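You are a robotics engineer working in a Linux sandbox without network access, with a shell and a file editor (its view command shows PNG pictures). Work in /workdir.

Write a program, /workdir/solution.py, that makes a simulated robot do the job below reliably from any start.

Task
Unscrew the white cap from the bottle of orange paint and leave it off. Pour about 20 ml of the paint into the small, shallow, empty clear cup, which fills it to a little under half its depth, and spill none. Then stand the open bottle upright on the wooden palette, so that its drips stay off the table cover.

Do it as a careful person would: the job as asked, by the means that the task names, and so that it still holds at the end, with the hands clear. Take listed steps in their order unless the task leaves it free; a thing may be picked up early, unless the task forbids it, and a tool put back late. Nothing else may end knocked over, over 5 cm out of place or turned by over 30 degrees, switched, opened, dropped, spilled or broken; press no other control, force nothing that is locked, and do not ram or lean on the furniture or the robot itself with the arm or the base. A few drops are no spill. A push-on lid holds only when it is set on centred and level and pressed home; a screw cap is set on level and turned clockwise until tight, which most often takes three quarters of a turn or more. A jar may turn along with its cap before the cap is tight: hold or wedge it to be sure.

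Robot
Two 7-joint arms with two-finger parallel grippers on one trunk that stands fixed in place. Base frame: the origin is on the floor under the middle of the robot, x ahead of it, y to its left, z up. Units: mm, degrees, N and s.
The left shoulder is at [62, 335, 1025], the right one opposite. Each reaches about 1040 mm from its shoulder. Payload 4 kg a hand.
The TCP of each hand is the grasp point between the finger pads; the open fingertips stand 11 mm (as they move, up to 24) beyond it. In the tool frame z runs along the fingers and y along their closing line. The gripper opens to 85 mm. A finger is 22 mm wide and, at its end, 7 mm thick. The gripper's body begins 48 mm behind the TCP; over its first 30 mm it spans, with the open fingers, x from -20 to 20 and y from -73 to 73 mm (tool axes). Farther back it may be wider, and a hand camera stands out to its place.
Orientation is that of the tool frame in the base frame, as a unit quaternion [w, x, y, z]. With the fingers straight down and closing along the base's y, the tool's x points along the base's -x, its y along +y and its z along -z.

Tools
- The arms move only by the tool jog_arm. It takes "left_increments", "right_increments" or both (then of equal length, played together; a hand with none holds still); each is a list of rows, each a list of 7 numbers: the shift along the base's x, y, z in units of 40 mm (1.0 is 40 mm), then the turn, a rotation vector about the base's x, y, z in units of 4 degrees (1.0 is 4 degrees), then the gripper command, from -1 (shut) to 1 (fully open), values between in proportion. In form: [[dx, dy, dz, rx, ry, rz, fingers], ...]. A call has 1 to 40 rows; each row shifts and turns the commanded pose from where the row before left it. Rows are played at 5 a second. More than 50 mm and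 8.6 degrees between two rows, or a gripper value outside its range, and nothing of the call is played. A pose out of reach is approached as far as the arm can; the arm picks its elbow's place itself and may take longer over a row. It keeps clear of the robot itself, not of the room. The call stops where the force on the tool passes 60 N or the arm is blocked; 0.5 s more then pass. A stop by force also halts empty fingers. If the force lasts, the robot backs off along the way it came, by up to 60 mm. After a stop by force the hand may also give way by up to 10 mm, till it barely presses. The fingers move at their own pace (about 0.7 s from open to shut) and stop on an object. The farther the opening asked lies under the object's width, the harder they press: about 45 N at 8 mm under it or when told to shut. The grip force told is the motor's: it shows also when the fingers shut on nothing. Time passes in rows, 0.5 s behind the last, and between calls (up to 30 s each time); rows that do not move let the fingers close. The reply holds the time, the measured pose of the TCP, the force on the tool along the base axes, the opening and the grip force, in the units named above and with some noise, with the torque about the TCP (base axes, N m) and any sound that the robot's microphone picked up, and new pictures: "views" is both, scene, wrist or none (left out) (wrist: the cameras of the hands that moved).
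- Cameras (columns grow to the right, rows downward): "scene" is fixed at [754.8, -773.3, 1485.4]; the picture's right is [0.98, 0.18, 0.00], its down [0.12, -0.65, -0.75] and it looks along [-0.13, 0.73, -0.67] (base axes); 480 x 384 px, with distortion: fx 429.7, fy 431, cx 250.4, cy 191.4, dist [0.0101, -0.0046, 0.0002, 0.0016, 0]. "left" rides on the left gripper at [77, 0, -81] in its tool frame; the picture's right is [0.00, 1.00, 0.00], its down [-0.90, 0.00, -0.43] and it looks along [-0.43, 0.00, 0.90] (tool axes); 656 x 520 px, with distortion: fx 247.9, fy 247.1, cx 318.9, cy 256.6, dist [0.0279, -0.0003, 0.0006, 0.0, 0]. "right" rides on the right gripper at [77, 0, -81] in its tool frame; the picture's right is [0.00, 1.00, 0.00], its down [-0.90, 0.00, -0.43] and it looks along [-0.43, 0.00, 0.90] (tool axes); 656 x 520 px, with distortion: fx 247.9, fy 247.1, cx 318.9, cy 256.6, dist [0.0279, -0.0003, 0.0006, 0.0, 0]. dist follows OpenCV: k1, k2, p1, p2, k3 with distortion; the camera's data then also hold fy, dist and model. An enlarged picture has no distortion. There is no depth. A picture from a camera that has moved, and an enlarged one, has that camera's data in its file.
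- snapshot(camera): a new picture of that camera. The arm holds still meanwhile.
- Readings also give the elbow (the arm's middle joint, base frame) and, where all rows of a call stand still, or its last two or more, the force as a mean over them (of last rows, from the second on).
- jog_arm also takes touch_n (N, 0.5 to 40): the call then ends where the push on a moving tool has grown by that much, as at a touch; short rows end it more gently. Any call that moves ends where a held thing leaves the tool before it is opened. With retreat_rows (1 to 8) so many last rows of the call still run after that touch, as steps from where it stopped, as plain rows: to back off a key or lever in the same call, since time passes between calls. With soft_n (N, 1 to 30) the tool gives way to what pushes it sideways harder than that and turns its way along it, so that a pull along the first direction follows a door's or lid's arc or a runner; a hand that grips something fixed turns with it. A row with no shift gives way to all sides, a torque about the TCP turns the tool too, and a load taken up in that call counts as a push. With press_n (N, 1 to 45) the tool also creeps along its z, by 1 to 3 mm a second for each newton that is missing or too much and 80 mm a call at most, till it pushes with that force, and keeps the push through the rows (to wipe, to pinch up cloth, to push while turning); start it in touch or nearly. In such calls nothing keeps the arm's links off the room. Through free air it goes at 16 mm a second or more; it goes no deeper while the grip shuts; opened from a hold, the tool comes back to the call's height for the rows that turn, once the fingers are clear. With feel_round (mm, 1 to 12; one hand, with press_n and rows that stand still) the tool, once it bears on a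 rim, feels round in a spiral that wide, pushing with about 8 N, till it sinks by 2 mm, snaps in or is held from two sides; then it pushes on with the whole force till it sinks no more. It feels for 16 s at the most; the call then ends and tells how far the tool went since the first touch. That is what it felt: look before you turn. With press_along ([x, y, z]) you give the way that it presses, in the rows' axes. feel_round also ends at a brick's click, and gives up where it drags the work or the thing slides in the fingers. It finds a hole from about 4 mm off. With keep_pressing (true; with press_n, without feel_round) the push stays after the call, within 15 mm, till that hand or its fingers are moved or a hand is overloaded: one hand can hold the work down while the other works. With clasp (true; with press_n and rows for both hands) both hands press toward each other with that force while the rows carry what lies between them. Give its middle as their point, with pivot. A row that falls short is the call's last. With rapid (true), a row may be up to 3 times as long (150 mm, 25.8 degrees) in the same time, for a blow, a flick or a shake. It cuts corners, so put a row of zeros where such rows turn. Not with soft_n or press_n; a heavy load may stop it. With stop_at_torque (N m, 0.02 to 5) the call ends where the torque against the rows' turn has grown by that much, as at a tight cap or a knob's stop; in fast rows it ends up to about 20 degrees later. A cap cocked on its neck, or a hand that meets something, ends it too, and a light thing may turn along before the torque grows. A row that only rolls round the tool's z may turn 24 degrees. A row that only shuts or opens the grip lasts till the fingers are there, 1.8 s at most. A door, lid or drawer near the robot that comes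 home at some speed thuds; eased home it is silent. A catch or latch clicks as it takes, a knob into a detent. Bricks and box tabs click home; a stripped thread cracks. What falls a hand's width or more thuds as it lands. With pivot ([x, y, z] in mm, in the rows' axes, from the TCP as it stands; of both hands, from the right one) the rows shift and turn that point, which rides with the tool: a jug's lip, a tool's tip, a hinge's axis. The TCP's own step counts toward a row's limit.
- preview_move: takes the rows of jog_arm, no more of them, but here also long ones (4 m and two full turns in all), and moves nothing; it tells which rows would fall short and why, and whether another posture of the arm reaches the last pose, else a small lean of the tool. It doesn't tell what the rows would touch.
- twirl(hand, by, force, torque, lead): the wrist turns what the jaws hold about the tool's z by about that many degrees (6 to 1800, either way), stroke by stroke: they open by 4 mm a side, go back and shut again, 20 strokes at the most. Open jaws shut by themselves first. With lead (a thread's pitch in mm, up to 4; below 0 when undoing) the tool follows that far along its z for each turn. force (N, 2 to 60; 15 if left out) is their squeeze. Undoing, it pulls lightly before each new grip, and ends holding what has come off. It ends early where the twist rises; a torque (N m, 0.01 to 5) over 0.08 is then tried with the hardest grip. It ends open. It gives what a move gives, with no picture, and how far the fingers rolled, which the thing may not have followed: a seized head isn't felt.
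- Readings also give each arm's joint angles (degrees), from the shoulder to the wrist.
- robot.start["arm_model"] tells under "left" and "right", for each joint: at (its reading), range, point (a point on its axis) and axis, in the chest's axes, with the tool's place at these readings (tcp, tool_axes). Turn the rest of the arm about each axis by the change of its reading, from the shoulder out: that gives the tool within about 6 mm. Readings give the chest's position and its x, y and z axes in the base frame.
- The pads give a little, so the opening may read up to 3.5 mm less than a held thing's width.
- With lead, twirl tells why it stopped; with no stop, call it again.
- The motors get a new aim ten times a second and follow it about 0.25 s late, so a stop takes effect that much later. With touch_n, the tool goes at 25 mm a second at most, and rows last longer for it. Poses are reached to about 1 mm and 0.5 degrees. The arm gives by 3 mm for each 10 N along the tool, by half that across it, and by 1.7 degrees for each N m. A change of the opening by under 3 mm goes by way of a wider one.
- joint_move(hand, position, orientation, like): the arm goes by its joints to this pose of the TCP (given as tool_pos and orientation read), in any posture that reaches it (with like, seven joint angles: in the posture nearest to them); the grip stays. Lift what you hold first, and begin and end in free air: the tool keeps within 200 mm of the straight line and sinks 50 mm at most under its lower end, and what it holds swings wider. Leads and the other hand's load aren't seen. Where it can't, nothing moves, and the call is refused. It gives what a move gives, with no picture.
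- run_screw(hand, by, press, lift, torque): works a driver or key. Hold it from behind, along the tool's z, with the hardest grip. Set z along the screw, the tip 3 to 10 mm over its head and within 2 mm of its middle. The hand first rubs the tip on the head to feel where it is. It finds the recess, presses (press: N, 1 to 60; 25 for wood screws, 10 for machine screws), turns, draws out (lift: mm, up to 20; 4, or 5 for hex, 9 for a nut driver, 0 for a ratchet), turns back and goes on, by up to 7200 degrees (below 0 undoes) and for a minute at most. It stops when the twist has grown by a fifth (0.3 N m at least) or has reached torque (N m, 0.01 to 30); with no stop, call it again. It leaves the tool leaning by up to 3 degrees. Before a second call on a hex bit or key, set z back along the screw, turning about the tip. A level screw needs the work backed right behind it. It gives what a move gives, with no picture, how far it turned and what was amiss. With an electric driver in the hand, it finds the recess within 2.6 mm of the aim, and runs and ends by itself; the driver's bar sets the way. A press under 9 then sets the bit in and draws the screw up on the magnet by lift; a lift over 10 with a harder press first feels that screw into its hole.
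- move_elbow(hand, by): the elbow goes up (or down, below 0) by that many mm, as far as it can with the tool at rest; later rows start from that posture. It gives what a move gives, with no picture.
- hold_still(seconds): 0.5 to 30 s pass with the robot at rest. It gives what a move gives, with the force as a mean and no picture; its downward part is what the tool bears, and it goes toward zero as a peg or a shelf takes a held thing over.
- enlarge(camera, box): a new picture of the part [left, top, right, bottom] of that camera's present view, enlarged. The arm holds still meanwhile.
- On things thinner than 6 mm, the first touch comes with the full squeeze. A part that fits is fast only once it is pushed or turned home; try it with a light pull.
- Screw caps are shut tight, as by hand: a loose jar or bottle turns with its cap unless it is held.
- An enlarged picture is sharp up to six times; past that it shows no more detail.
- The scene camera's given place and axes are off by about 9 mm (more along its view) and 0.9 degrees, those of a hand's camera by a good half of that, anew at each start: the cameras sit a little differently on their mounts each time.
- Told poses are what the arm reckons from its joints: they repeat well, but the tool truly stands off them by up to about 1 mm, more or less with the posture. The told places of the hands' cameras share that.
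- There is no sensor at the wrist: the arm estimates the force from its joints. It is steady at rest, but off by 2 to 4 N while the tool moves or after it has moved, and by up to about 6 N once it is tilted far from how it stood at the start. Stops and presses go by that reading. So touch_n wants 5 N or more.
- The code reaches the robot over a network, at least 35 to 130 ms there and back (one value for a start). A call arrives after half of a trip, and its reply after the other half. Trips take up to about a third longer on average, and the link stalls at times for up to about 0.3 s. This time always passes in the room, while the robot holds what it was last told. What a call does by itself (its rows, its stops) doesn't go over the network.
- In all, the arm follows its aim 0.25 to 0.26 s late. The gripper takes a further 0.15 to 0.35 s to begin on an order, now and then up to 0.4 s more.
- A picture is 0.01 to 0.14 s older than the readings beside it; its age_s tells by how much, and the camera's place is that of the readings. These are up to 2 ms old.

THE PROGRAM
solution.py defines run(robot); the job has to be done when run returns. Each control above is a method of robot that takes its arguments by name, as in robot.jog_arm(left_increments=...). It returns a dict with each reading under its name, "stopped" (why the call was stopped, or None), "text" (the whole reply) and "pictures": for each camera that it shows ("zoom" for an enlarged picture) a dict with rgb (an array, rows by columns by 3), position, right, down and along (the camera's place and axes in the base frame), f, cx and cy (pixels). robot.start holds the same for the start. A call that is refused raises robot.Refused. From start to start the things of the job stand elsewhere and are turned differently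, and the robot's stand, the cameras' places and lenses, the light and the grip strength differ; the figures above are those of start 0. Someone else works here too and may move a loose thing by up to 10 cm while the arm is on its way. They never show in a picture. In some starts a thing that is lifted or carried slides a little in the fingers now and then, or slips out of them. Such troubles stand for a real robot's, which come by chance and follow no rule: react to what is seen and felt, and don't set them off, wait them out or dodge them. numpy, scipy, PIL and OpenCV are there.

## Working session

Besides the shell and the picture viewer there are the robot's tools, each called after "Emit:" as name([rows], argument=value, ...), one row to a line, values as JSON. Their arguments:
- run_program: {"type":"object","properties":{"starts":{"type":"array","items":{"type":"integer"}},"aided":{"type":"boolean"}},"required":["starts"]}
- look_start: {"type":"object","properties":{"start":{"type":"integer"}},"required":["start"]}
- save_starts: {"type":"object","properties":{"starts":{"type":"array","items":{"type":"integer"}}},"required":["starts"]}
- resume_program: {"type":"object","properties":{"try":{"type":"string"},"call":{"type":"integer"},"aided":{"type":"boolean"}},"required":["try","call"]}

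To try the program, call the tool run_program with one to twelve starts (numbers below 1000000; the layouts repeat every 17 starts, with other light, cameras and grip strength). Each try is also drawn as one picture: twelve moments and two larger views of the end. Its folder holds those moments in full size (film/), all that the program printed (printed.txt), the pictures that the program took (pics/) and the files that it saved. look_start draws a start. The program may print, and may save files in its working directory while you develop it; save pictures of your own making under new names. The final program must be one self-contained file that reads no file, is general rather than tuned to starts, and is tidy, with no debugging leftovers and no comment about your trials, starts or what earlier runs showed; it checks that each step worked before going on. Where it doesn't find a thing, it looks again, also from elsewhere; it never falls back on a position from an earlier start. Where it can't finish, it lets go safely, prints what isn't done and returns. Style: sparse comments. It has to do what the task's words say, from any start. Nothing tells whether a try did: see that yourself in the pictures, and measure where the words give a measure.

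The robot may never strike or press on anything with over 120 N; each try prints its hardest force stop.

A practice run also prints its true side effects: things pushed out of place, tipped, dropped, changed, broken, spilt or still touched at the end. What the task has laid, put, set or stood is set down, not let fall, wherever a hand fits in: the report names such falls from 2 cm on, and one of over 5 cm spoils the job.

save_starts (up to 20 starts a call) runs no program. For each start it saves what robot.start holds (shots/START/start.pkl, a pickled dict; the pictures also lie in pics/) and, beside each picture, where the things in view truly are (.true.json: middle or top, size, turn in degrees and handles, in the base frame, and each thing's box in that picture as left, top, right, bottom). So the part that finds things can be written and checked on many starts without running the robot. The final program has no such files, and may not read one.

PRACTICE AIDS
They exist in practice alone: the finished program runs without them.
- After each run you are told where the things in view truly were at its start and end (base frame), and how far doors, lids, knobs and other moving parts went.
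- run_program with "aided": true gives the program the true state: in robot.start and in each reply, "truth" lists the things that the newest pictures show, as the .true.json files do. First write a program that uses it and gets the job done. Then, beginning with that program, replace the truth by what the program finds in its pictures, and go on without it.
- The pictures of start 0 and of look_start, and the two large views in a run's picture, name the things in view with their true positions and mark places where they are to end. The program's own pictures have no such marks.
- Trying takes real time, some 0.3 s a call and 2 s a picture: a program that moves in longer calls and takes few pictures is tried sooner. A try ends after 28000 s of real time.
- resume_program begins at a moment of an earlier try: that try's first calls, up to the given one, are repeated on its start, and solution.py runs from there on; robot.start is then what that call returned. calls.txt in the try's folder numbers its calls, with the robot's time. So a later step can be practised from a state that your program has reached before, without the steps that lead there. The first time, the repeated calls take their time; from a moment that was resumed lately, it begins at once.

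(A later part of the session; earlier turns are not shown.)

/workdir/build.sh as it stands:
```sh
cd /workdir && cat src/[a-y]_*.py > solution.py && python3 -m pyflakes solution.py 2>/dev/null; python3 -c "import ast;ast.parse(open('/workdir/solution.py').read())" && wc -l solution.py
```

```bash
cd /workdir && cat src/c_view.py src/d_calib.py src/e_find.py src/y_log.py ev.py
```

```text
# ---------------------------------------------------------------- pictures

class Camera:
    """What has been measured of a camera: how it sits on its mount, and its white."""

    def __init__(self, name):
        self.name, self.offset, self.white = name, np.zeros(6), np.ones(3)

    def balance(self, views):
        pixels = np.concatenate([v.rgb[::4, ::4].reshape(-1, 3) for v in views if v.camera is self]).astype(float)
        top = pixels.max(1)
        pale = (top - pixels.min(1) < 0.25 * top) & (top > 0.55 * np.percentile(top, 90))
        self.white = np.median(pixels[pale], 0)


class View:
    """An undistorted picture with the pose of its camera."""

    def __init__(self, picture, camera):
        self.camera = camera
        self.told_pos = np.array(picture["position"], float)
        self.told_rot = np.column_stack([picture["right"], picture["down"], picture["along"]])
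        self.focal = np.array([picture["f"], picture.get("fy", picture["f"])])
        self.centre = np.array([picture["cx"], picture["cy"]])
        self.rgb = np.ascontiguousarray(picture["rgb"], np.uint8)
        if "dist" in picture:
            lens = np.array([[self.focal[0], 0, self.centre[0]], [0, self.focal[1], self.centre[1]], [0, 0, 1]])
            self.rgb = cv2.undistort(self.rgb, lens, np.array(picture["dist"], float))
        self.settle()

    def settle(self):
        self.pos = self.told_pos + self.told_rot @ self.camera.offset[:3]
        self.rot = self.told_rot @ turn(self.camera.offset[3:])

    def project(self, points):
        local = (points - self.pos) @ self.rot
        depth = local[..., 2:]
        return np.where(depth > 5, self.centre + self.focal * local[..., :2] / np.maximum(depth, 5), -1e4)

    def rays(self, pixels):
        flat = (np.asarray(pixels, float) - self.centre) / self.focal
        return np.concatenate([flat, np.ones(flat.shape[:-1] + (1,))], axis=-1) @ self.rot.T

    def on_level(self, pixels, height):
        rays = self.rays(pixels)
        return self.pos + rays * ((TABLE + height - self.pos[2]) / np.minimum(rays[..., 2:], -1e-3))

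    def shows(self, points, screens):
        """Which points are in the picture and not behind any of the balls."""
        pixels, rays, offsets = self.project(points), points - self.pos, screens[:, :3] - self.pos
        along = np.clip(unit(rays) @ offsets.T, 0, length(rays)[:, None])
        hidden = length(along[..., None] * unit(rays)[:, None] - offsets) < screens[:, 3]
        return ((pixels > 15) & (pixels < np.array(self.rgb.shape[1::-1]) - 15)).all(1) & ~hidden.any(1)

    def sample(self, image, points, outside=0.0):
        pixels = self.project(points)
        values = ndimage.map_coordinates(image, pixels.reshape(-1, 2).T[::-1], np.float32, order=1, cval=outside)
        return values.reshape(pixels.shape[:-1])

    @cached_property
    def tints(self):
        """Logs of red over green, of green over blue and of brightness, all zero on the table cover."""
        logs = np.log((self.rgb + 4.0) / (self.camera.white + 4.0)).astype(np.float32)
        red, green, blue = cv2.split(cv2.GaussianBlur(logs, (0, 0), 0.8))
        return red - green, green - blue, (red + green + blue) / 3

    @cached_property
    def orange(self):
        red, yellow, light = self.tints
        return ramp(red, 0.15, 0.6) * ramp(yellow, 0.0, 0.15) * ramp(light, -1.7, -1.3)

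    @cached_property
    def palette(self):
        red, yellow, light = self.tints
        wood = (abs(red - 0.19) < 0.11) & (abs(yellow - 0.37) < 0.16)
        smear = (red > -0.7) & (yellow > -0.15) & (yellow > 0.25 + red) & (red < 0.1) & (yellow < 0.5)
        return ((wood | smear) & (light > -0.8) & (light < 0.1)).astype(np.float32)

    @cached_property
    def cover(self):
        red, yellow, light = self.tints
        return ((np.hypot(red, yellow) < 0.075) & (light > -0.4)).astype(np.float32)


def calibrate(views, cameras):
    """Finds how each camera sits on its mount from features that several pictures share."""
    sift, matcher = cv2.SIFT_create(1500, contrastThreshold=0.015), cv2.BFMatcher()
    features = []
    for view in views:
        keys, marks = sift.detectAndCompute(cv2.cvtColor(view.rgb, cv2.COLOR_RGB2GRAY), None)
        features.append((np.array([k.pt for k in keys]), marks))
    pairs = []
    for (a, (pa, da)), (b, (pb, db)) in itertools.combinations(zip(views, features), 2):
        if da is None or db is None or length(a.pos - b.pos) < 60:
            continue
        found = [m[0] for m in matcher.knnMatch(da, db, k=2) if len(m) == 2 and m[0].distance < 0.8 * m[1].distance]
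        if len(found) > 3:
            pairs.append((a, b, pa[[m.queryIdx for m in found]], pb[[m.trainIdx for m in found]]))

    def meet(a, b, pa, pb):
        ra, rb = unit(a.rays(pa)), unit(b.rays(pb))
        normal, base = np.cross(ra, rb), b.pos - a.pos
        sine = np.maximum(length(normal), 1e-6)
        ta = (np.cross(base, rb) * normal).sum(-1) / sine ** 2
        tb = (np.cross(base, ra) * normal).sum(-1) / sine ** 2
        miss = normal @ base / sine / np.hypot(ta / a.focal[0], tb / b.focal[0])
        return miss, (np.minimum(ta, tb) > 130) & (np.maximum(ta, tb) < 2500) & (sine > 0.1)

    spread = np.repeat([[6, 0.6] if camera.name == "scene" else [3, 0.35] for camera in cameras], 3, axis=1)

    def apply(x):
        for camera, offset in zip(cameras, x.reshape(-1, 6) * spread):
            camera.offset = offset
        for view in views:
            view.settle()

    def error(x, kept, scale):
        apply(x)
        miss = np.concatenate([meet(*pair)[0] for pair in kept] + [np.zeros(1)])
        return np.r_[np.sign(miss) * np.sqrt(np.log1p((miss / scale) ** 2)), x]

    x = np.zeros(spread.size)
    for gate, scale in ((9.0, 2.0), (3.0, 0.8), (1.5, 0.6)):
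        kept = []
        for a, b, pa, pb in pairs:
            miss, sound = meet(a, b, pa, pb)
            good = sound & (np.abs(miss) < gate)
            kept.append((a, b, pa[good], pb[good]))
        x = optimize.least_squares(error, x, args=(kept, scale), max_nfev=12).x
        apply(x)


# ---------------------------------------------------------------- finding things

def outline(*corners):
    """Points (radius, height, slope of the normal) along a turned profile, from its foot upward."""
    corners = np.array(corners, float)
    sides = np.diff(corners, axis=0)
    slopes = np.degrees(np.arctan2(-sides[:, 0], sides[:, 1]))
    points = []
    for i, (corner, side, slope) in enumerate(zip(corners, sides, slopes)):
        if i:
            points += [(*corner, s) for s in np.arange(min(slopes[i - 1], slope), max(slopes[i - 1], slope), 4.0)]
        if abs(slope) < 90:
            points += [(*corner + side * t, slope) for t in np.arange(2, length(side), 4) / length(side)]
    return np.array(points)


BODY = outline((0, 0), (26.5, 0), (BOTTLE_RADIUS, 3), (BOTTLE_RADIUS, 105), (30.2, 108), (22.5, 120.5))
NECK = outline((NECK_RADIUS, 127), (NECK_RADIUS, BOTTLE_HEIGHT), (0, BOTTLE_HEIGHT))


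def edge_contrast(view, shape, foot, axis, gap):
    """How much more orange it is just inside than just outside the silhouette of a turned shape."""
    radius, height, slope = shape.T
    out, up = np.cos(np.radians(slope)), np.sin(np.radians(slope))
    eye = view.pos - foot
    rise = (eye * axis).sum(-1, keepdims=True)
    toward = eye - rise * axis
    cos = (radius - up * (rise - height) / np.maximum(out, 1e-3)) / length(toward)[..., None]
    sin = np.sqrt(np.maximum(1 - cos ** 2, 0))
    toward, axis = unit(toward)[..., None, :], axis[..., None, :]
    total = 0.0
    for side in (-1, 1):
        radial = cos[..., None] * toward + side * sin[..., None] * np.cross(axis, toward)
        points = foot[..., None, :] + radius[:, None] * radial + height[:, None] * axis
        step = gap * (out[:, None] * radial + up[:, None] * axis)
        contrast = view.sample(view.orange, points - step, np.nan) - view.sample(view.orange, points + step, np.nan)
        total = total + np.nansum(contrast * (sin > 0), -1)
    return total / np.maximum(2 * (sin > 0).sum(-1), 1)


def best_views(scores, share=0.5):
    """Mean over the views that show a thing best; in the others it may be hidden."""
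    ranked = np.sort(np.array(scores, float), axis=0)[::-1]
    return ranked[:int(np.ceil(share * len(ranked)))].mean(0)


def find_bottle(views, centre, span):
    def score(places, gap):
        return best_views([edge_contrast(v, BODY, above(places, 0), UP, gap) for v in views])

    places = lattice(centre, span, 5)
    glow = best_views([np.maximum(*(v.sample(v.orange, above(places, h)) for h in (5, 85))) for v in views])
    places = places[np.argsort(-glow)[:3000]]
    place, _ = climb(lambda p: score(p, 4), places[np.argmax(score(places, 6))], [3, 3])
    return climb(lambda p: score(p, 2.5), place, [1, 1])


def rim_contrast(view, places, radius, height, sign, gap, enough=0.15):
    """How evenly a thin level ring stands out, brighter (sign 1) or darker (-1) than both its sides."""
    centres = above(places, height)[..., None, :]
    inner, rim, outer = (sign * view.sample(view.tints[2], centres + r * circle(24), np.nan)
                         for r in (radius - gap, radius, radius + gap))
    return np.nan_to_num(np.clip(np.minimum(rim - inner, rim - outer), -0.03, enough)).mean(-1)


def find_rim(views, places, radius, height, sign):
    def score(p, gap):
        return best_views([rim_contrast(v, p, radius, height, sign, gap) for v in views])

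    return climb(lambda p: score(p, 5), places[np.argmax(score(places, 6))], [2, 2])


def find_cup(views, centre, span):
    """The clear cup: a bright rim with no shadow at its foot, as filled and lidded cups have."""
    places = lattice(centre, span, 3.5)
    foot = above(places, 0)[:, None]
    clear = [np.median(v.sample(v.tints[2], foot + 48 * circle(5), -9), -1)
             - v.sample(v.tints[2], foot + 23 * circle(6), -99).min(-1) < 0.25 for v in views]
    return find_rim(views, np.vstack([places[best_views(clear) > 0.7], places[:1]]), CUP_RIM, CUP_HEIGHT, 1)


def find_glass(views, centre, span):
    return find_rim(views, lattice(centre, span, 4), 34, 150, -1)


def find_palette(views, centre, span):
    """A board with the table cover all round it; its quality is how well its area agrees."""
    places = above(lattice(centre, span, 15), PALETTE_THICKNESS)[:, None]
    seen = [v.sample(v.palette, places + 88 * circle(16)).mean(-1)
            * v.sample(v.cover, places + 170 * circle(16)).mean(-1) for v in views]
    places = lattice(places[np.argmax(best_views(seen, 0.4)), 0], 200, 5)
    board = best_views([v.sample(v.palette, above(places, PALETTE_THICKNESS)) for v in views], 0.4) > 0.6
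    board = ndimage.binary_fill_holes(ndimage.binary_closing(board.reshape(81, 81), iterations=3))
    parts, _ = ndimage.label(ndimage.binary_opening(board, iterations=5))
    board = places[(parts == parts[40, 40]).ravel()]
    return board.mean(0), 1 - abs(len(board) * 25 / PALETTE_AREA - 1)


# Each finder with the quality that it must reach and the height at which it must see the thing.
FINDERS = {"bottle": (find_bottle, 0.25, 90), "cup": (find_cup, 0.05, CUP_HEIGHT),
           "glass": (find_glass, 0.06, 150), "palette": (find_palette, 0.65, PALETTE_THICKNESS)}


def held_bottle(pos, rot, seat):
    """Foot and axis of the bottle in a hand; seat is how far it sits ahead, aside, low and leaning."""
    ahead, aside, slide, lean = np.moveaxis(np.asarray(seat, float), -1, 0)
    level = rot @ tool_frame(0.0, GRIP_PITCH).T
    axis = slant(np.zeros_like(lean), 90 - lean) @ level.T
    grip = pos + np.stack([GRIP_AHEAD + ahead, aside, 0 * aside], -1) @ level.T
    return grip - axis * (GRIP_HEIGHT + slide)[..., None], axis


def find_seat(view, pos, rot, capped, expected):
    shape = BODY if capped else np.vstack([BODY, NECK])

    def score(seats, gap):
        return edge_contrast(view, shape, *held_bottle(pos, rot, seats), gap) - (seats[..., 3] / 35) ** 2

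    seats = np.array(list(itertools.product(range(-12, 10, 3), (0,), range(-6, 46, 3), range(-15, 16, 5))), float)
    guesses = [expected, *seats[np.argsort(-score(seats, 2.5))[:3]]]
    rough = [climb(lambda s: score(s, 2), guess, [2, 1, 2, 3])[0] for guess in guesses]
    return max((climb(lambda s: score(s, 1), seat, [1, 0.5, 1, 1.5]) for seat in [expected, *rough]), key=lambda f: f[1])


def rim_quality(view, place):
    inner, rim, outer = (view.sample(view.tints[2], above(place, CUP_HEIGHT) + (CUP_RIM + r) * circle(120))
                         for r in (-2.5, 0, 2.5))
    return (np.clip(rim - inner, -0.1, 0.3) + np.clip(rim - outer, -0.1, 0.3)).mean() / 2


def centre_rim(view, place):
    """The cup's place to a fraction of a millimetre, from an enlarged picture."""
    score = partial(rim_quality, view)
    return climb(score, max(lattice(place, 12, 1.5), key=score), [0.7, 0.7])


def paint_in_cup(view, place):
    """Millilitres, from where the paint's surface meets the far wall of the cup."""
    far = heading(bearing(above(place, 0) - view.pos) + np.linspace(-75, 75, 60))
    depth = np.arange(0, 25, 0.1)
    radius = CUP_FLOOR_RADIUS + CUP_FLARE * depth
    edge = above(place, CUP_FLOOR + depth)[:, None] + radius[:, None, None] * far
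    contrast = (view.sample(view.orange, edge - 0.8 * far) - view.sample(view.orange, edge + 0.8 * far)).mean(-1)
    if contrast.max() < 0.25:
        floor = above(place, CUP_FLOOR) + np.array([4, 9, 13, 17])[:, None, None] * far
        return 3 * view.sample(view.orange, floor).mean()
    weight = np.maximum(contrast - 0.7 * contrast.max(), 0)
    volume = np.pi * depth * (CUP_FLOOR_RADIUS ** 2 + CUP_FLOOR_RADIUS * radius + radius ** 2) / 3000
    return weight @ volume / weight.sum()


RIG = []
_init, _call = Rig.__init__, Rig.call
def _new_init(self, robot):
    _init(self, robot)
    self.truth, self.count = {}, 0
    RIG[:] = [self]
def _new_call(self, name, **arguments):
    reply = _call(self, name, **arguments)
    self.count += 1
    for t in (reply.get("truth") or []) if reply.get("pictures") else []:
        self.truth[t["name"]] = t
    if reply.get("stopped"):
        log("STOP", name, reply["stopped"])
    return reply
Rig.__init__, Rig.call = _new_init, _new_call


def log(*things):
    def show(t):
        if isinstance(t, Arm):
            return (f"[{t.side[0]} t={t.rig.last['time']:.0f} p={t.pos.round(0)} j={t.reading('joint angles').round(0)} F={t.reading('force').round(0)} "
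                    f"op={t.reading('opening')} ez={t.reading('elbow')[2]:.0f}]")
        return f"{t:.2f}" if isinstance(t, (float, np.floating)) else str(np.round(t, 1).tolist()) if isinstance(t, np.ndarray) else str(t)[:300]
    np.set_printoptions(suppress=True, linewidth=200)
    names = {"bottle": "paint bottle", "cup": "portion cup", "glass": "white wine glass", "palette": "paint palette"}
    key = "bottle" if things[0].strip() in ("seat", "closed", "set down") else "cup" if things[0] == "rim" else things[1] if things[0].strip() in ("relook", "found") else None
    t = RIG[0].truth.get(names.get(key))
    tail = f" TRUE {t['centre']} {t['tilt']}" if t else ""
    open("log.txt", "a").write(f"{RIG[0].count} " + " ".join(map(show, things)) + tail + "\n")
import sys,glob,re
for d in sorted(glob.glob(f'/workdir/runs/{sys.argv[1]}_*'),key=lambda d:int(d.split('start')[1])):
    L=open(d+'/log.txt').read().splitlines()
    print('==',d.split('/')[-1], 'flights', min(float(l.split()[3]) for l in L if re.match(r'\d+ watch',l)), 'watch', min(float(l.split()[2]) for l in L if re.match(r'\d+ watch',l)),
      'seatq',min(float(re.search(r'\] ([\d.]+) \[',l).group(1)) for l in L if '  seat' in l), 'twirl',[int(re.search(r't=(\d+)',b).group(1))-int(re.search(r't=(\d+)',a).group(1)) for a,b in zip([l for l in L if 'at cap' in l],[l for l in L if re.match(r'\d+ twirl',l)])],
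      'tilt',[l.split()[3] for l in L if re.match(r'\d+ pour ',l)][-1:], 'pal',[l.split()[3:5] for l in L if 'on palette' in l])
    for i,l in enumerate(L):
        if re.search('MOVED|SLIP|SWING|ROLL|RIM|search|go failed',l) or ('STOP' in l and 'thread' not in l and 'as was asked' not in l):
            if re.search('MOVED|SLIP',l): print('   ',L[i-1][:220])
            print('   ',l[:220])
```

```bash
cd /workdir && cat src/f_table.py; cat sub.py mont.py dev.py
```

```text
# ---------------------------------------------------------------- free room

class Table:
    """The table top and how high things stand on it, carved from where the pictures show bare cover."""

    CELL, SPAN, LAYER, LAYERS = 5, 620, 10, 16
    LOOSE = {"bottle": (32, 141), "cup": (32, 30), "glass": (36, 152), "cap": (25, 18)}

    def __init__(self, views, centre, places):
        self.places = places
        self.cells = lattice(centre, self.SPAN, self.CELL)
        self.shape = (2 * self.SPAN // self.CELL + 1,) * 2
        bare = [ndimage.distance_transform_edt(v.cover).astype(np.float32) for v in views]
        seen = np.array([v.sample(b, above(self.cells, 0), np.nan) for v, b in zip(views, bare)])
        top = (seen > 0).sum(0) >= np.maximum(3, 0.7 * np.isfinite(seen).sum(0))
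        parts, count = ndimage.label(ndimage.binary_opening(top.reshape(self.shape), iterations=3))
        if not count:
            raise Trouble("the table is not to be seen")
        corners = cv2.convexHull(np.argwhere(parts == self.largest(parts))[:, ::-1].astype(np.int32))
        top = cv2.fillConvexPoly(np.zeros(self.shape, np.uint8), corners, 1) > 0
        self.inset = self.CELL * (ndimage.distance_transform_edt(top) - ndimage.distance_transform_edt(~top))
        self.heights, solid = np.zeros(self.shape), top
        for height in self.LAYER * np.arange(1, self.LAYERS + 1):
            filled = self.inset > 35
            points = above(self.cells[filled.ravel()], height)
            free = sum(v.sample(b, points) * length(points - v.pos) / v.focal[0] > 2.5 for v, b in zip(views, bare))
            filled[filled] = free < (2 if height <= 50 else 1)
            solid = filled & ndimage.binary_dilation(solid)
            if height == 60:
                # The canvas on the easel has free room under it.
                solid |= ndimage.binary_opening(filled, iterations=7)
            self.heights[solid] = height
        parts, count = ndimage.label(solid)
        if count:
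            self.heights[parts == self.largest(parts)] = np.inf
        self.forget(centre, 0)

    @staticmethod
    def largest(parts):
        return np.bincount(parts.ravel())[1:].argmax() + 1

    def forget(self, place, reach):
        """Takes a thing that is tracked by itself out of the carved heights."""
        parts, _ = ndimage.label(self.heights > 0)
        away = length(self.cells - place[:2]).reshape(self.shape)
        own = np.isin(parts, parts[away < 0.7 * reach]) & (away < reach)
        self.heights[own | ~np.isin(parts, parts[away > reach + 35])] = 0
        self.distances = np.array([self.CELL * ndimage.distance_transform_edt(self.heights <= self.LAYER * k)
                                   for k in range(self.LAYERS + 1)], np.float32)

    def cell(self, points):
        index = np.clip(np.rint((points[..., :2] - self.cells[0]) / self.CELL).astype(int), 0, self.shape[0] - 1)
        return index[..., 1], index[..., 0]

    def inside(self, points):
        return self.inset[self.cell(points)]

    def gap(self, balls, ignore=()):
        """The least distance from balls to anything that reaches up to their undersides."""
        under = balls[..., 2] - balls[..., 3] - TABLE
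        layer = np.clip((under - 15) // self.LAYER, 0, self.LAYERS).astype(int)
        gaps = self.distances[(layer, *self.cell(balls))] - self.CELL / 2
        for name, (radius, height) in self.LOOSE.items():
            if name in self.places and name not in ignore:
                near = length(balls[..., :2] - self.places[name]) - radius
                gaps = np.where(under < height + 7, np.minimum(gaps, near), gaps)
        return (gaps - balls[..., 3]).min(-1)


# ---------------------------------------------------------------- planning
# A station is (x, y, az): where the upright bottle is, and which way the right hand points at it.

BEARINGS = np.arange(-70.0, 111.0, 10.0)
STATION_SCALE = np.array([1, 1, 2.5])
POUR_TILTS = (0, 20, 40, 60, 80, 100)
CLOSE, WIDE = (410, 460, 520), (520, 600, 700)


def stations_at(places, bearings=BEARINGS):
    stations = np.empty(np.broadcast_shapes(np.shape(places)[:-1], np.shape(bearings)) + (3,))
    stations[..., :2], stations[..., 2] = np.asarray(places)[..., :2], bearings
    return stations


def grip_pose(stations, lift=0.0, back=0.0):
    az = stations[..., 2]
    return above(stations, GRIP_HEIGHT + lift) - (GRIP_AHEAD + back) * heading(az), tool_frame(az, GRIP_PITCH)


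def pour_stations(cup):
    return np.vstack([stations_at(above(cup, 0) + STAND_OFF * heading(BEARINGS + side)) for side in (-90, 90)])


def cup_side(cup, station):
    """1 where the cup is on the hand's left, -1 where it is on its right."""
    return np.sign(wrap(bearing(cup - station[:2]) - station[2]))


def pour_pose(cup, station, tilt, seat=(0, 0, 0, 0)):
    """The hand that has rolled the bottle toward the cup by tilt, with the lip over it from 50 degrees on."""
    az, side = station[2], cup_side(cup, station)
    rot = turn(-side * tilt * heading(az)) @ tool_frame(az, GRIP_PITCH)
    foot, axis = held_bottle(np.zeros(3), rot, seat)
    lip = foot + BOTTLE_HEIGHT * axis + NECK_RADIUS * slant(az + 90 * side, -tilt)
    upright = grip_pose(station, CARRY_HEIGHT + seat[2] * np.cos(np.radians(tilt)))[0]
    over = above(cup, 0) + 2 * heading(az + 90 * side) - lip
    over[2] = upright[2] - 6 * ramp(tilt, 60, 75)
    return upright + (over - upright) * ramp(tilt, 0, 50), rot


def sees_pour(view_from, cup, station):
    return abs(wrap(view_from - station[2] - 70 * cup_side(cup, station))) < 68


def bottle_balls(pos, rot):
    foot, axis = held_bottle(pos, rot, np.zeros(4))
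    return balls_along(foot + 20 * axis, foot + 105 * axis, 4, 34)


def legs(route, longest):
    for a, b in zip(route, route[1:]):
        count = int(np.ceil(length((b - a) * STATION_SCALE) / longest))
        yield from np.linspace(a, b, count + 1)[1:]


def toll(margin):
    return (30 / (np.maximum(margin, 0) + 2)) ** 2


class Planner:
    """Chooses where the hands work and how the bottle gets there; margins are mm of room or reach."""

    STEP, SPAN = 12, 552

    def __init__(self, table, left, right):
        self.table, self.left, self.right = table, left, right
        places = lattice(table.cells.mean(0), self.SPAN, self.STEP)
        stations = stations_at(places[:, None]).reshape(-1, 3)
        self.nodes = stations[(table.inside(stations) > 35) & (right.slack(*grip_pose(stations)) > -6)]
        index = np.rint((self.nodes - self.nodes[0]) / [self.STEP, self.STEP, 10])
        self.links = spatial.cKDTree(index).query_pairs(1.8, output_type="ndarray").T
        self.tree = spatial.cKDTree(self.nodes * STATION_SCALE)

    def hand_margin(self, pos, rot, opening, ignore=("bottle",)):
        """The wrist stays near the table, which keeps it off the chairs."""
        return least(self.table.gap(hand_balls(pos, rot, opening), ignore), self.right.slack(pos, rot),
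                     self.table.inside(pos - self.right.hand * rot[..., 2]) + 260)

    def carry_margin(self, stations):
        bottle = with_radius(above(stations, CARRY_HEIGHT + 32)[..., None, :], 32)
        return least(self.hand_margin(*grip_pose(stations, 5), 62), self.table.gap(bottle, ("bottle",)),
                     self.table.inside(stations) - 40)

    def grasp_margin(self, stations):
        poses = [grip_pose(stations, lift, back) for lift, back in ((0, 0), (0, 35), (0, 70), (150, 70))]
        return least(*(self.hand_margin(*pose, 85) for pose in poses))

    def pour_margin(self, cup, station):
        poses, ignore = [pour_pose(cup, station, tilt) for tilt in POUR_TILTS], ("bottle", "cup")
        return min(min(self.hand_margin(*pose, 62, ignore), self.table.gap(bottle_balls(*pose), ignore))
                   for pose in poses)

    def route(self, start, goals, penalties):
        """The cheapest way from a station to one of several goals, as a list of stations."""
        margin = self.carry_margin(self.nodes)
        a, b = self.links[:, (margin[self.links] > -6).all(0)]
        cost = length((self.nodes[a] - self.nodes[b]) * STATION_SCALE) * (1 + (toll(margin[a]) + toll(margin[b])) / 2)
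        graph = sparse.csr_matrix((cost, (a, b)), shape=(len(margin),) * 2)
        first = self.tree.query(start * STATION_SCALE)[1]
        costs, before = csgraph.dijkstra(graph, False, first, return_predecessors=True)
        offsets, ends = self.tree.query(goals * STATION_SCALE)
        totals = np.where(offsets < 25, costs[ends] + penalties, np.inf)
        if not np.isfinite(totals.min()):
            raise Trouble("there is no clear way for the bottle")
        best = np.argmin(totals)
        path, node = [goals[best]], ends[best]
        while node >= 0:
            path.append(self.nodes[node])
            node = before[node]
        return self.straighten([start] + path[::-1])

    def straighten(self, path):
        def cost(a, b):
            span = length((b - a) * STATION_SCALE)
            return span * (1 + toll(self.carry_margin(np.linspace(a, b, int(span / 6) + 2))).mean())

        run = np.cumsum([0] + [cost(a, b) for a, b in zip(path, path[1:])])
        kept = [0]
        while kept[-1] < len(path) - 1:
            i = kept[-1]
            kept.append(next(j for j in range(len(path) - 1, i, -1) if cost(path[i], path[j]) <= run[j] - run[i] + 1))
        return np.array([path[i] for i in kept])

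    @staticmethod
    def penalty(margin):
        return np.where(margin > 2, 150 * toll(margin), np.inf)

    def grasp(self):
        goals = stations_at(self.table.places["bottle"])
        roomiest = self.nodes[np.argmax(self.carry_margin(self.nodes))]
        return self.route(roomiest, goals, self.penalty(self.grasp_margin(goals)))[-1]

    def to_uncap(self, start):
        goals = np.vstack([start, self.nodes])
        cap, down = above(goals, CAP_GRIP_HEIGHT), tool_frame(0.0, 90.0)
        swept = with_radius(cap[:, None] + np.outer([25, 90, 180], UP), [50, 75, 100])
        margin = least(self.carry_margin(goals), self.table.gap(swept, ("bottle",)) - 10,
                       self.left.slack(cap, down), self.left.slack(above(goals, FLY_HEIGHT), down) + 10,
                       length(goals[:, :2] - self.table.places["palette"]) - 170)
        return self.route(start, goals, self.penalty(margin))

    def to_pour(self, start):
        cup = self.table.places["cup"]
        goals, (_, _, sides, watch) = pour_stations(cup), self.lookouts(cup, CLOSE)
        margin = [min(self.pour_margin(cup, g), watch[sees_pour(sides, cup, g)].max(initial=-1)) for g in goals]
        hidden = np.array([cup_side(cup, g) < 0 for g in goals])
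        return self.route(start, goals, self.penalty(np.array(margin)) + 1500 * hidden)

    def to_palette(self, start):
        palette = self.table.places["palette"]
        goals = stations_at(lattice(palette, 20, 20)[:, None]).reshape(-1, 3)
        return self.route(start, goals, self.penalty(self.grasp_margin(goals)) + 10 * length(goals[:, :2] - palette))

    def swept_by(self, route, pouring=False):
        """Balls that the right arm and the bottle pass through along a route."""
        poses = [grip_pose(station) for station in (route[0], *legs(route, 40))]
        if pouring:
            poses += [pour_pose(self.table.places["cup"], route[-1], tilt) for tilt in POUR_TILTS]
        return np.vstack([part for pose in poses for part in (self.right.balls(*pose), bottle_balls(*pose))])

    def cap_rest(self, start):
        """A bare spot for the cap, near by but out of the way of what is still to come."""
        to_come = self.swept_by([start])
        with contextlib.suppress(Trouble):
            route = self.to_pour(start)
            to_come = np.vstack([self.swept_by(route, True), self.swept_by(self.to_palette(route[-1]))])
        places = lattice(start, 420, 12)
        rot = tool_frame(bearing(above(places, 0) - self.left.shoulder), 90.0)
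        pos = above(places, CAP_GRIP_HEIGHT - CAP_FOOT)
        hand, cap = hand_balls(pos, rot, 70), with_radius(above(places, 25)[:, None], 25)
        margin = least(self.table.gap(hand), self.table.gap(cap), self.table.inside(places) - 50,
                       self.left.slack(pos, rot), self.left.slack(above(places, FLY_HEIGHT), rot),
                       gap_between(hand, self.swept_by([start])) - 20,
                       length(places - self.table.places["palette"]) - 180,
                       length(places - self.table.places["cup"]) - 100)
        costs = self.penalty(margin) + 60 * toll(gap_between(cap, to_come)) + 0.6 * length(places - start[:2])
        if not np.isfinite(costs.min()):
            raise Trouble("there is no bare spot for the cap")
        return pos[np.argmin(costs)], rot[np.argmin(costs)]

    def lookouts(self, place, distances, right=None):
        """Poses from which the left camera sees a place, with the side that they see it from and their margins."""
        target = above(place, 15)
        sides = bearing(self.left.shoulder - target) + np.arange(-100, 101, 10)
        side, distance, rise, droop = np.array(list(itertools.product(sides, distances, (40, 47, 54), (-20, -8, 4)))).T
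        rot = tool_frame(side + 180, rise + droop)
        camera = target + distance[:, None] * slant(side, rise)
        pos = camera - rot @ CAMERA_MOUNT
        arm, sight = self.left.balls(pos, rot), balls_along(target + 80 * slant(side, rise), camera, 8, 20)
        margin = least(self.left.slack(pos, rot), self.table.gap(arm) - 40, self.table.gap(sight, ("bottle",)) + 10,
                       (arm[:, :-2, 2] - arm[:, :-2, 3]).min(-1) - TABLE - 185, 780 - length(pos[:, :2]))
        if right is not None:
            margin = least(margin, gap_between(arm, right) - 30)
        liking = 60 - (distance - distances[0]) / 12 - abs(droop + 8) / 3 - abs(side - sides.mean()) / 8
        return pos, rot, side, least(margin, liking)

    def flight(self, arm, pos, rot):
        """A way through free air, straight or bowed upward or sideways, and its margin."""
        other = self.left if arm is self.right else self.right
        share = np.linspace(0, 1, 9)[1:, None]
        rots = turn(share * turn_between(arm.rot, rot)) @ arm.rot
        home = unit((pos + arm.pos) * [-1, -1, 0])
        bows = np.array([up * UP + back * home for up in (0, 70, 140) for back in (0, 100, -100, 200)])
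        paths = arm.pos + share * (pos - arm.pos) + bows[:, None] * np.sin(np.pi * share)
        balls = arm.balls(paths, rots)
        margin = least(self.table.gap(balls), gap_between(balls, other.body()), arm.slack(paths, rots) + 20, 40)
        margin = margin[:, :-1].min(1)
        best = np.argmax(margin - length(bows) / 20)
        return list(zip(paths[best], rots)), margin[best]

    def staging(self, station):
        """A roomy pose in free air in which the right arm can take up its posture for a station."""
        pos, rot = above(lattice(self.right.pos, 300, 30), 330), grip_pose(station)[1]
        balls = self.right.balls(pos, rot)
        room = least(self.table.gap(balls), gap_between(balls, self.left.body()),
                     3 * self.right.slack(pos, rot), 220)
        return pos[np.argmax(room - length(pos - grip_pose(station)[0]) / 5)], rot
def sub(p,a,b):
    p='/workdir/src/'+p; s=open(p).read(); assert a in s,(p,a); open(p,'w').write(s.replace(a,b))
import cv2,numpy as np,sys,glob,os
def mont(files,out='m.png',cols=3,h=400):
    ims=[]
    for f in files:
        m=cv2.imread(f); s=h/m.shape[0]
        m=cv2.resize(m,(int(round(h*1.26)),h),interpolation=cv2.INTER_AREA if s<1 else cv2.INTER_CUBIC)
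        cv2.putText(m,'/'.join(f.split('/')[-3::2])[:-4],(4,16),0,0.5,(0,255,0),1); ims.append(m)
    while len(ims)%cols: ims.append(np.zeros_like(ims[0]))
    cv2.imwrite(out,np.vstack([np.hstack(ims[i:i+cols]) for i in range(0,len(ims),cols)]))
if __name__=='__main__':
    cols=int(sys.argv[1]); mont(sys.argv[2:],cols=cols,h=min(520,int(1500/cols/1.26)))
import pickle,glob,sys,time,types,os,warnings
import numpy as np, cv2
warnings.filterwarnings('ignore')
np.set_printoptions(precision=1,suppress=True,linewidth=200)
def load_mod(parts=None):
    src=''.join(open(f).read() for f in sorted(glob.glob('/workdir/src/[a-y]_*.py')))
    open('/tmp/sol.py','w').write(src)
    m=types.ModuleType('sol'); sys.modules['sol']=m; exec(compile(src,'/tmp/sol.py','exec'),m.__dict__); return m
S=load_mod()
RUNS=sorted(glob.glob('/workdir/runs/01[01]_*/survey.pkl'),key=lambda f:int(f.split('start')[1].split('/')[0])%17)
def calibrated(f):
    d=pickle.load(open(f,'rb'))
    cams={n:S.Camera(n) for n in ('left','right','scene')}
    off=pickle.load(open(f.replace('survey.pkl','off.pkl'),'rb'))
    for n in cams: cams[n].offset=off[n]
    views=[S.View(p,cams[n]) for n,p in d['pics']][:-1]
    for c in cams.values(): c.balance(views)
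    T={t['name']:t for t in d['truth']+d['start'].get('truth',[])}
    n=int(f.split('start')[1].split('/')[0])
    return n,views,cams,T,d
def grid(ims,cols,size=None,out='m.png'):
    ims=[cv2.cvtColor(m,cv2.COLOR_GRAY2BGR) if m.ndim==2 else m for m in ims]
    size=size or ims[0].shape[1::-1]
    ims=[cv2.resize(m,size,interpolation=cv2.INTER_AREA if m.shape[1]>size[0] else cv2.INTER_NEAREST) for m in ims]
    while len(ims)%cols: ims.append(np.zeros_like(ims[0]))
    cv2.imwrite(out,np.vstack([np.hstack(ims[i:i+cols]) for i in range(0,len(ims),cols)]))
import json
def picture(f):
    p=json.load(open(f[:-4]+'.json')); p['rgb']=cv2.imread(f)[...,::-1].copy(); return p
def load_run(d):
    files=sorted(glob.glob(d+'/pics/*.png'))
    cams={n:S.Camera(n) for n in ('scene','left','right')}
    name=lambda f:f.split('_')[-1][:-4]
    views={os.path.basename(f)[:-4]:S.View(picture(f),cams.get(name(f),cams['left'])) for f in files}
    sv=list(views.values())[:9]
    for c in cams.values(): c.balance(sv)
    if os.path.exists(d+'/off.pkl'):
        for n,o in pickle.load(open(d+'/off.pkl','rb')).items(): cams[n].offset=o
    else:
        S.calibrate(sv,list(cams.values())); pickle.dump({n:c.offset for n,c in cams.items()},open(d+'/off.pkl','wb'))
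    for v in views.values(): v.settle()
    return views,cams
```

```bash
cd /workdir && sed -i "s/MOVED|SLIP|SWING|ROLL|RIM|search|go failed/MOVED|SLIP|SWING|ROLL|RIM|search|go failed|SHORT/" ev.py && sh build.sh
```

```text
1320 solution.py
```

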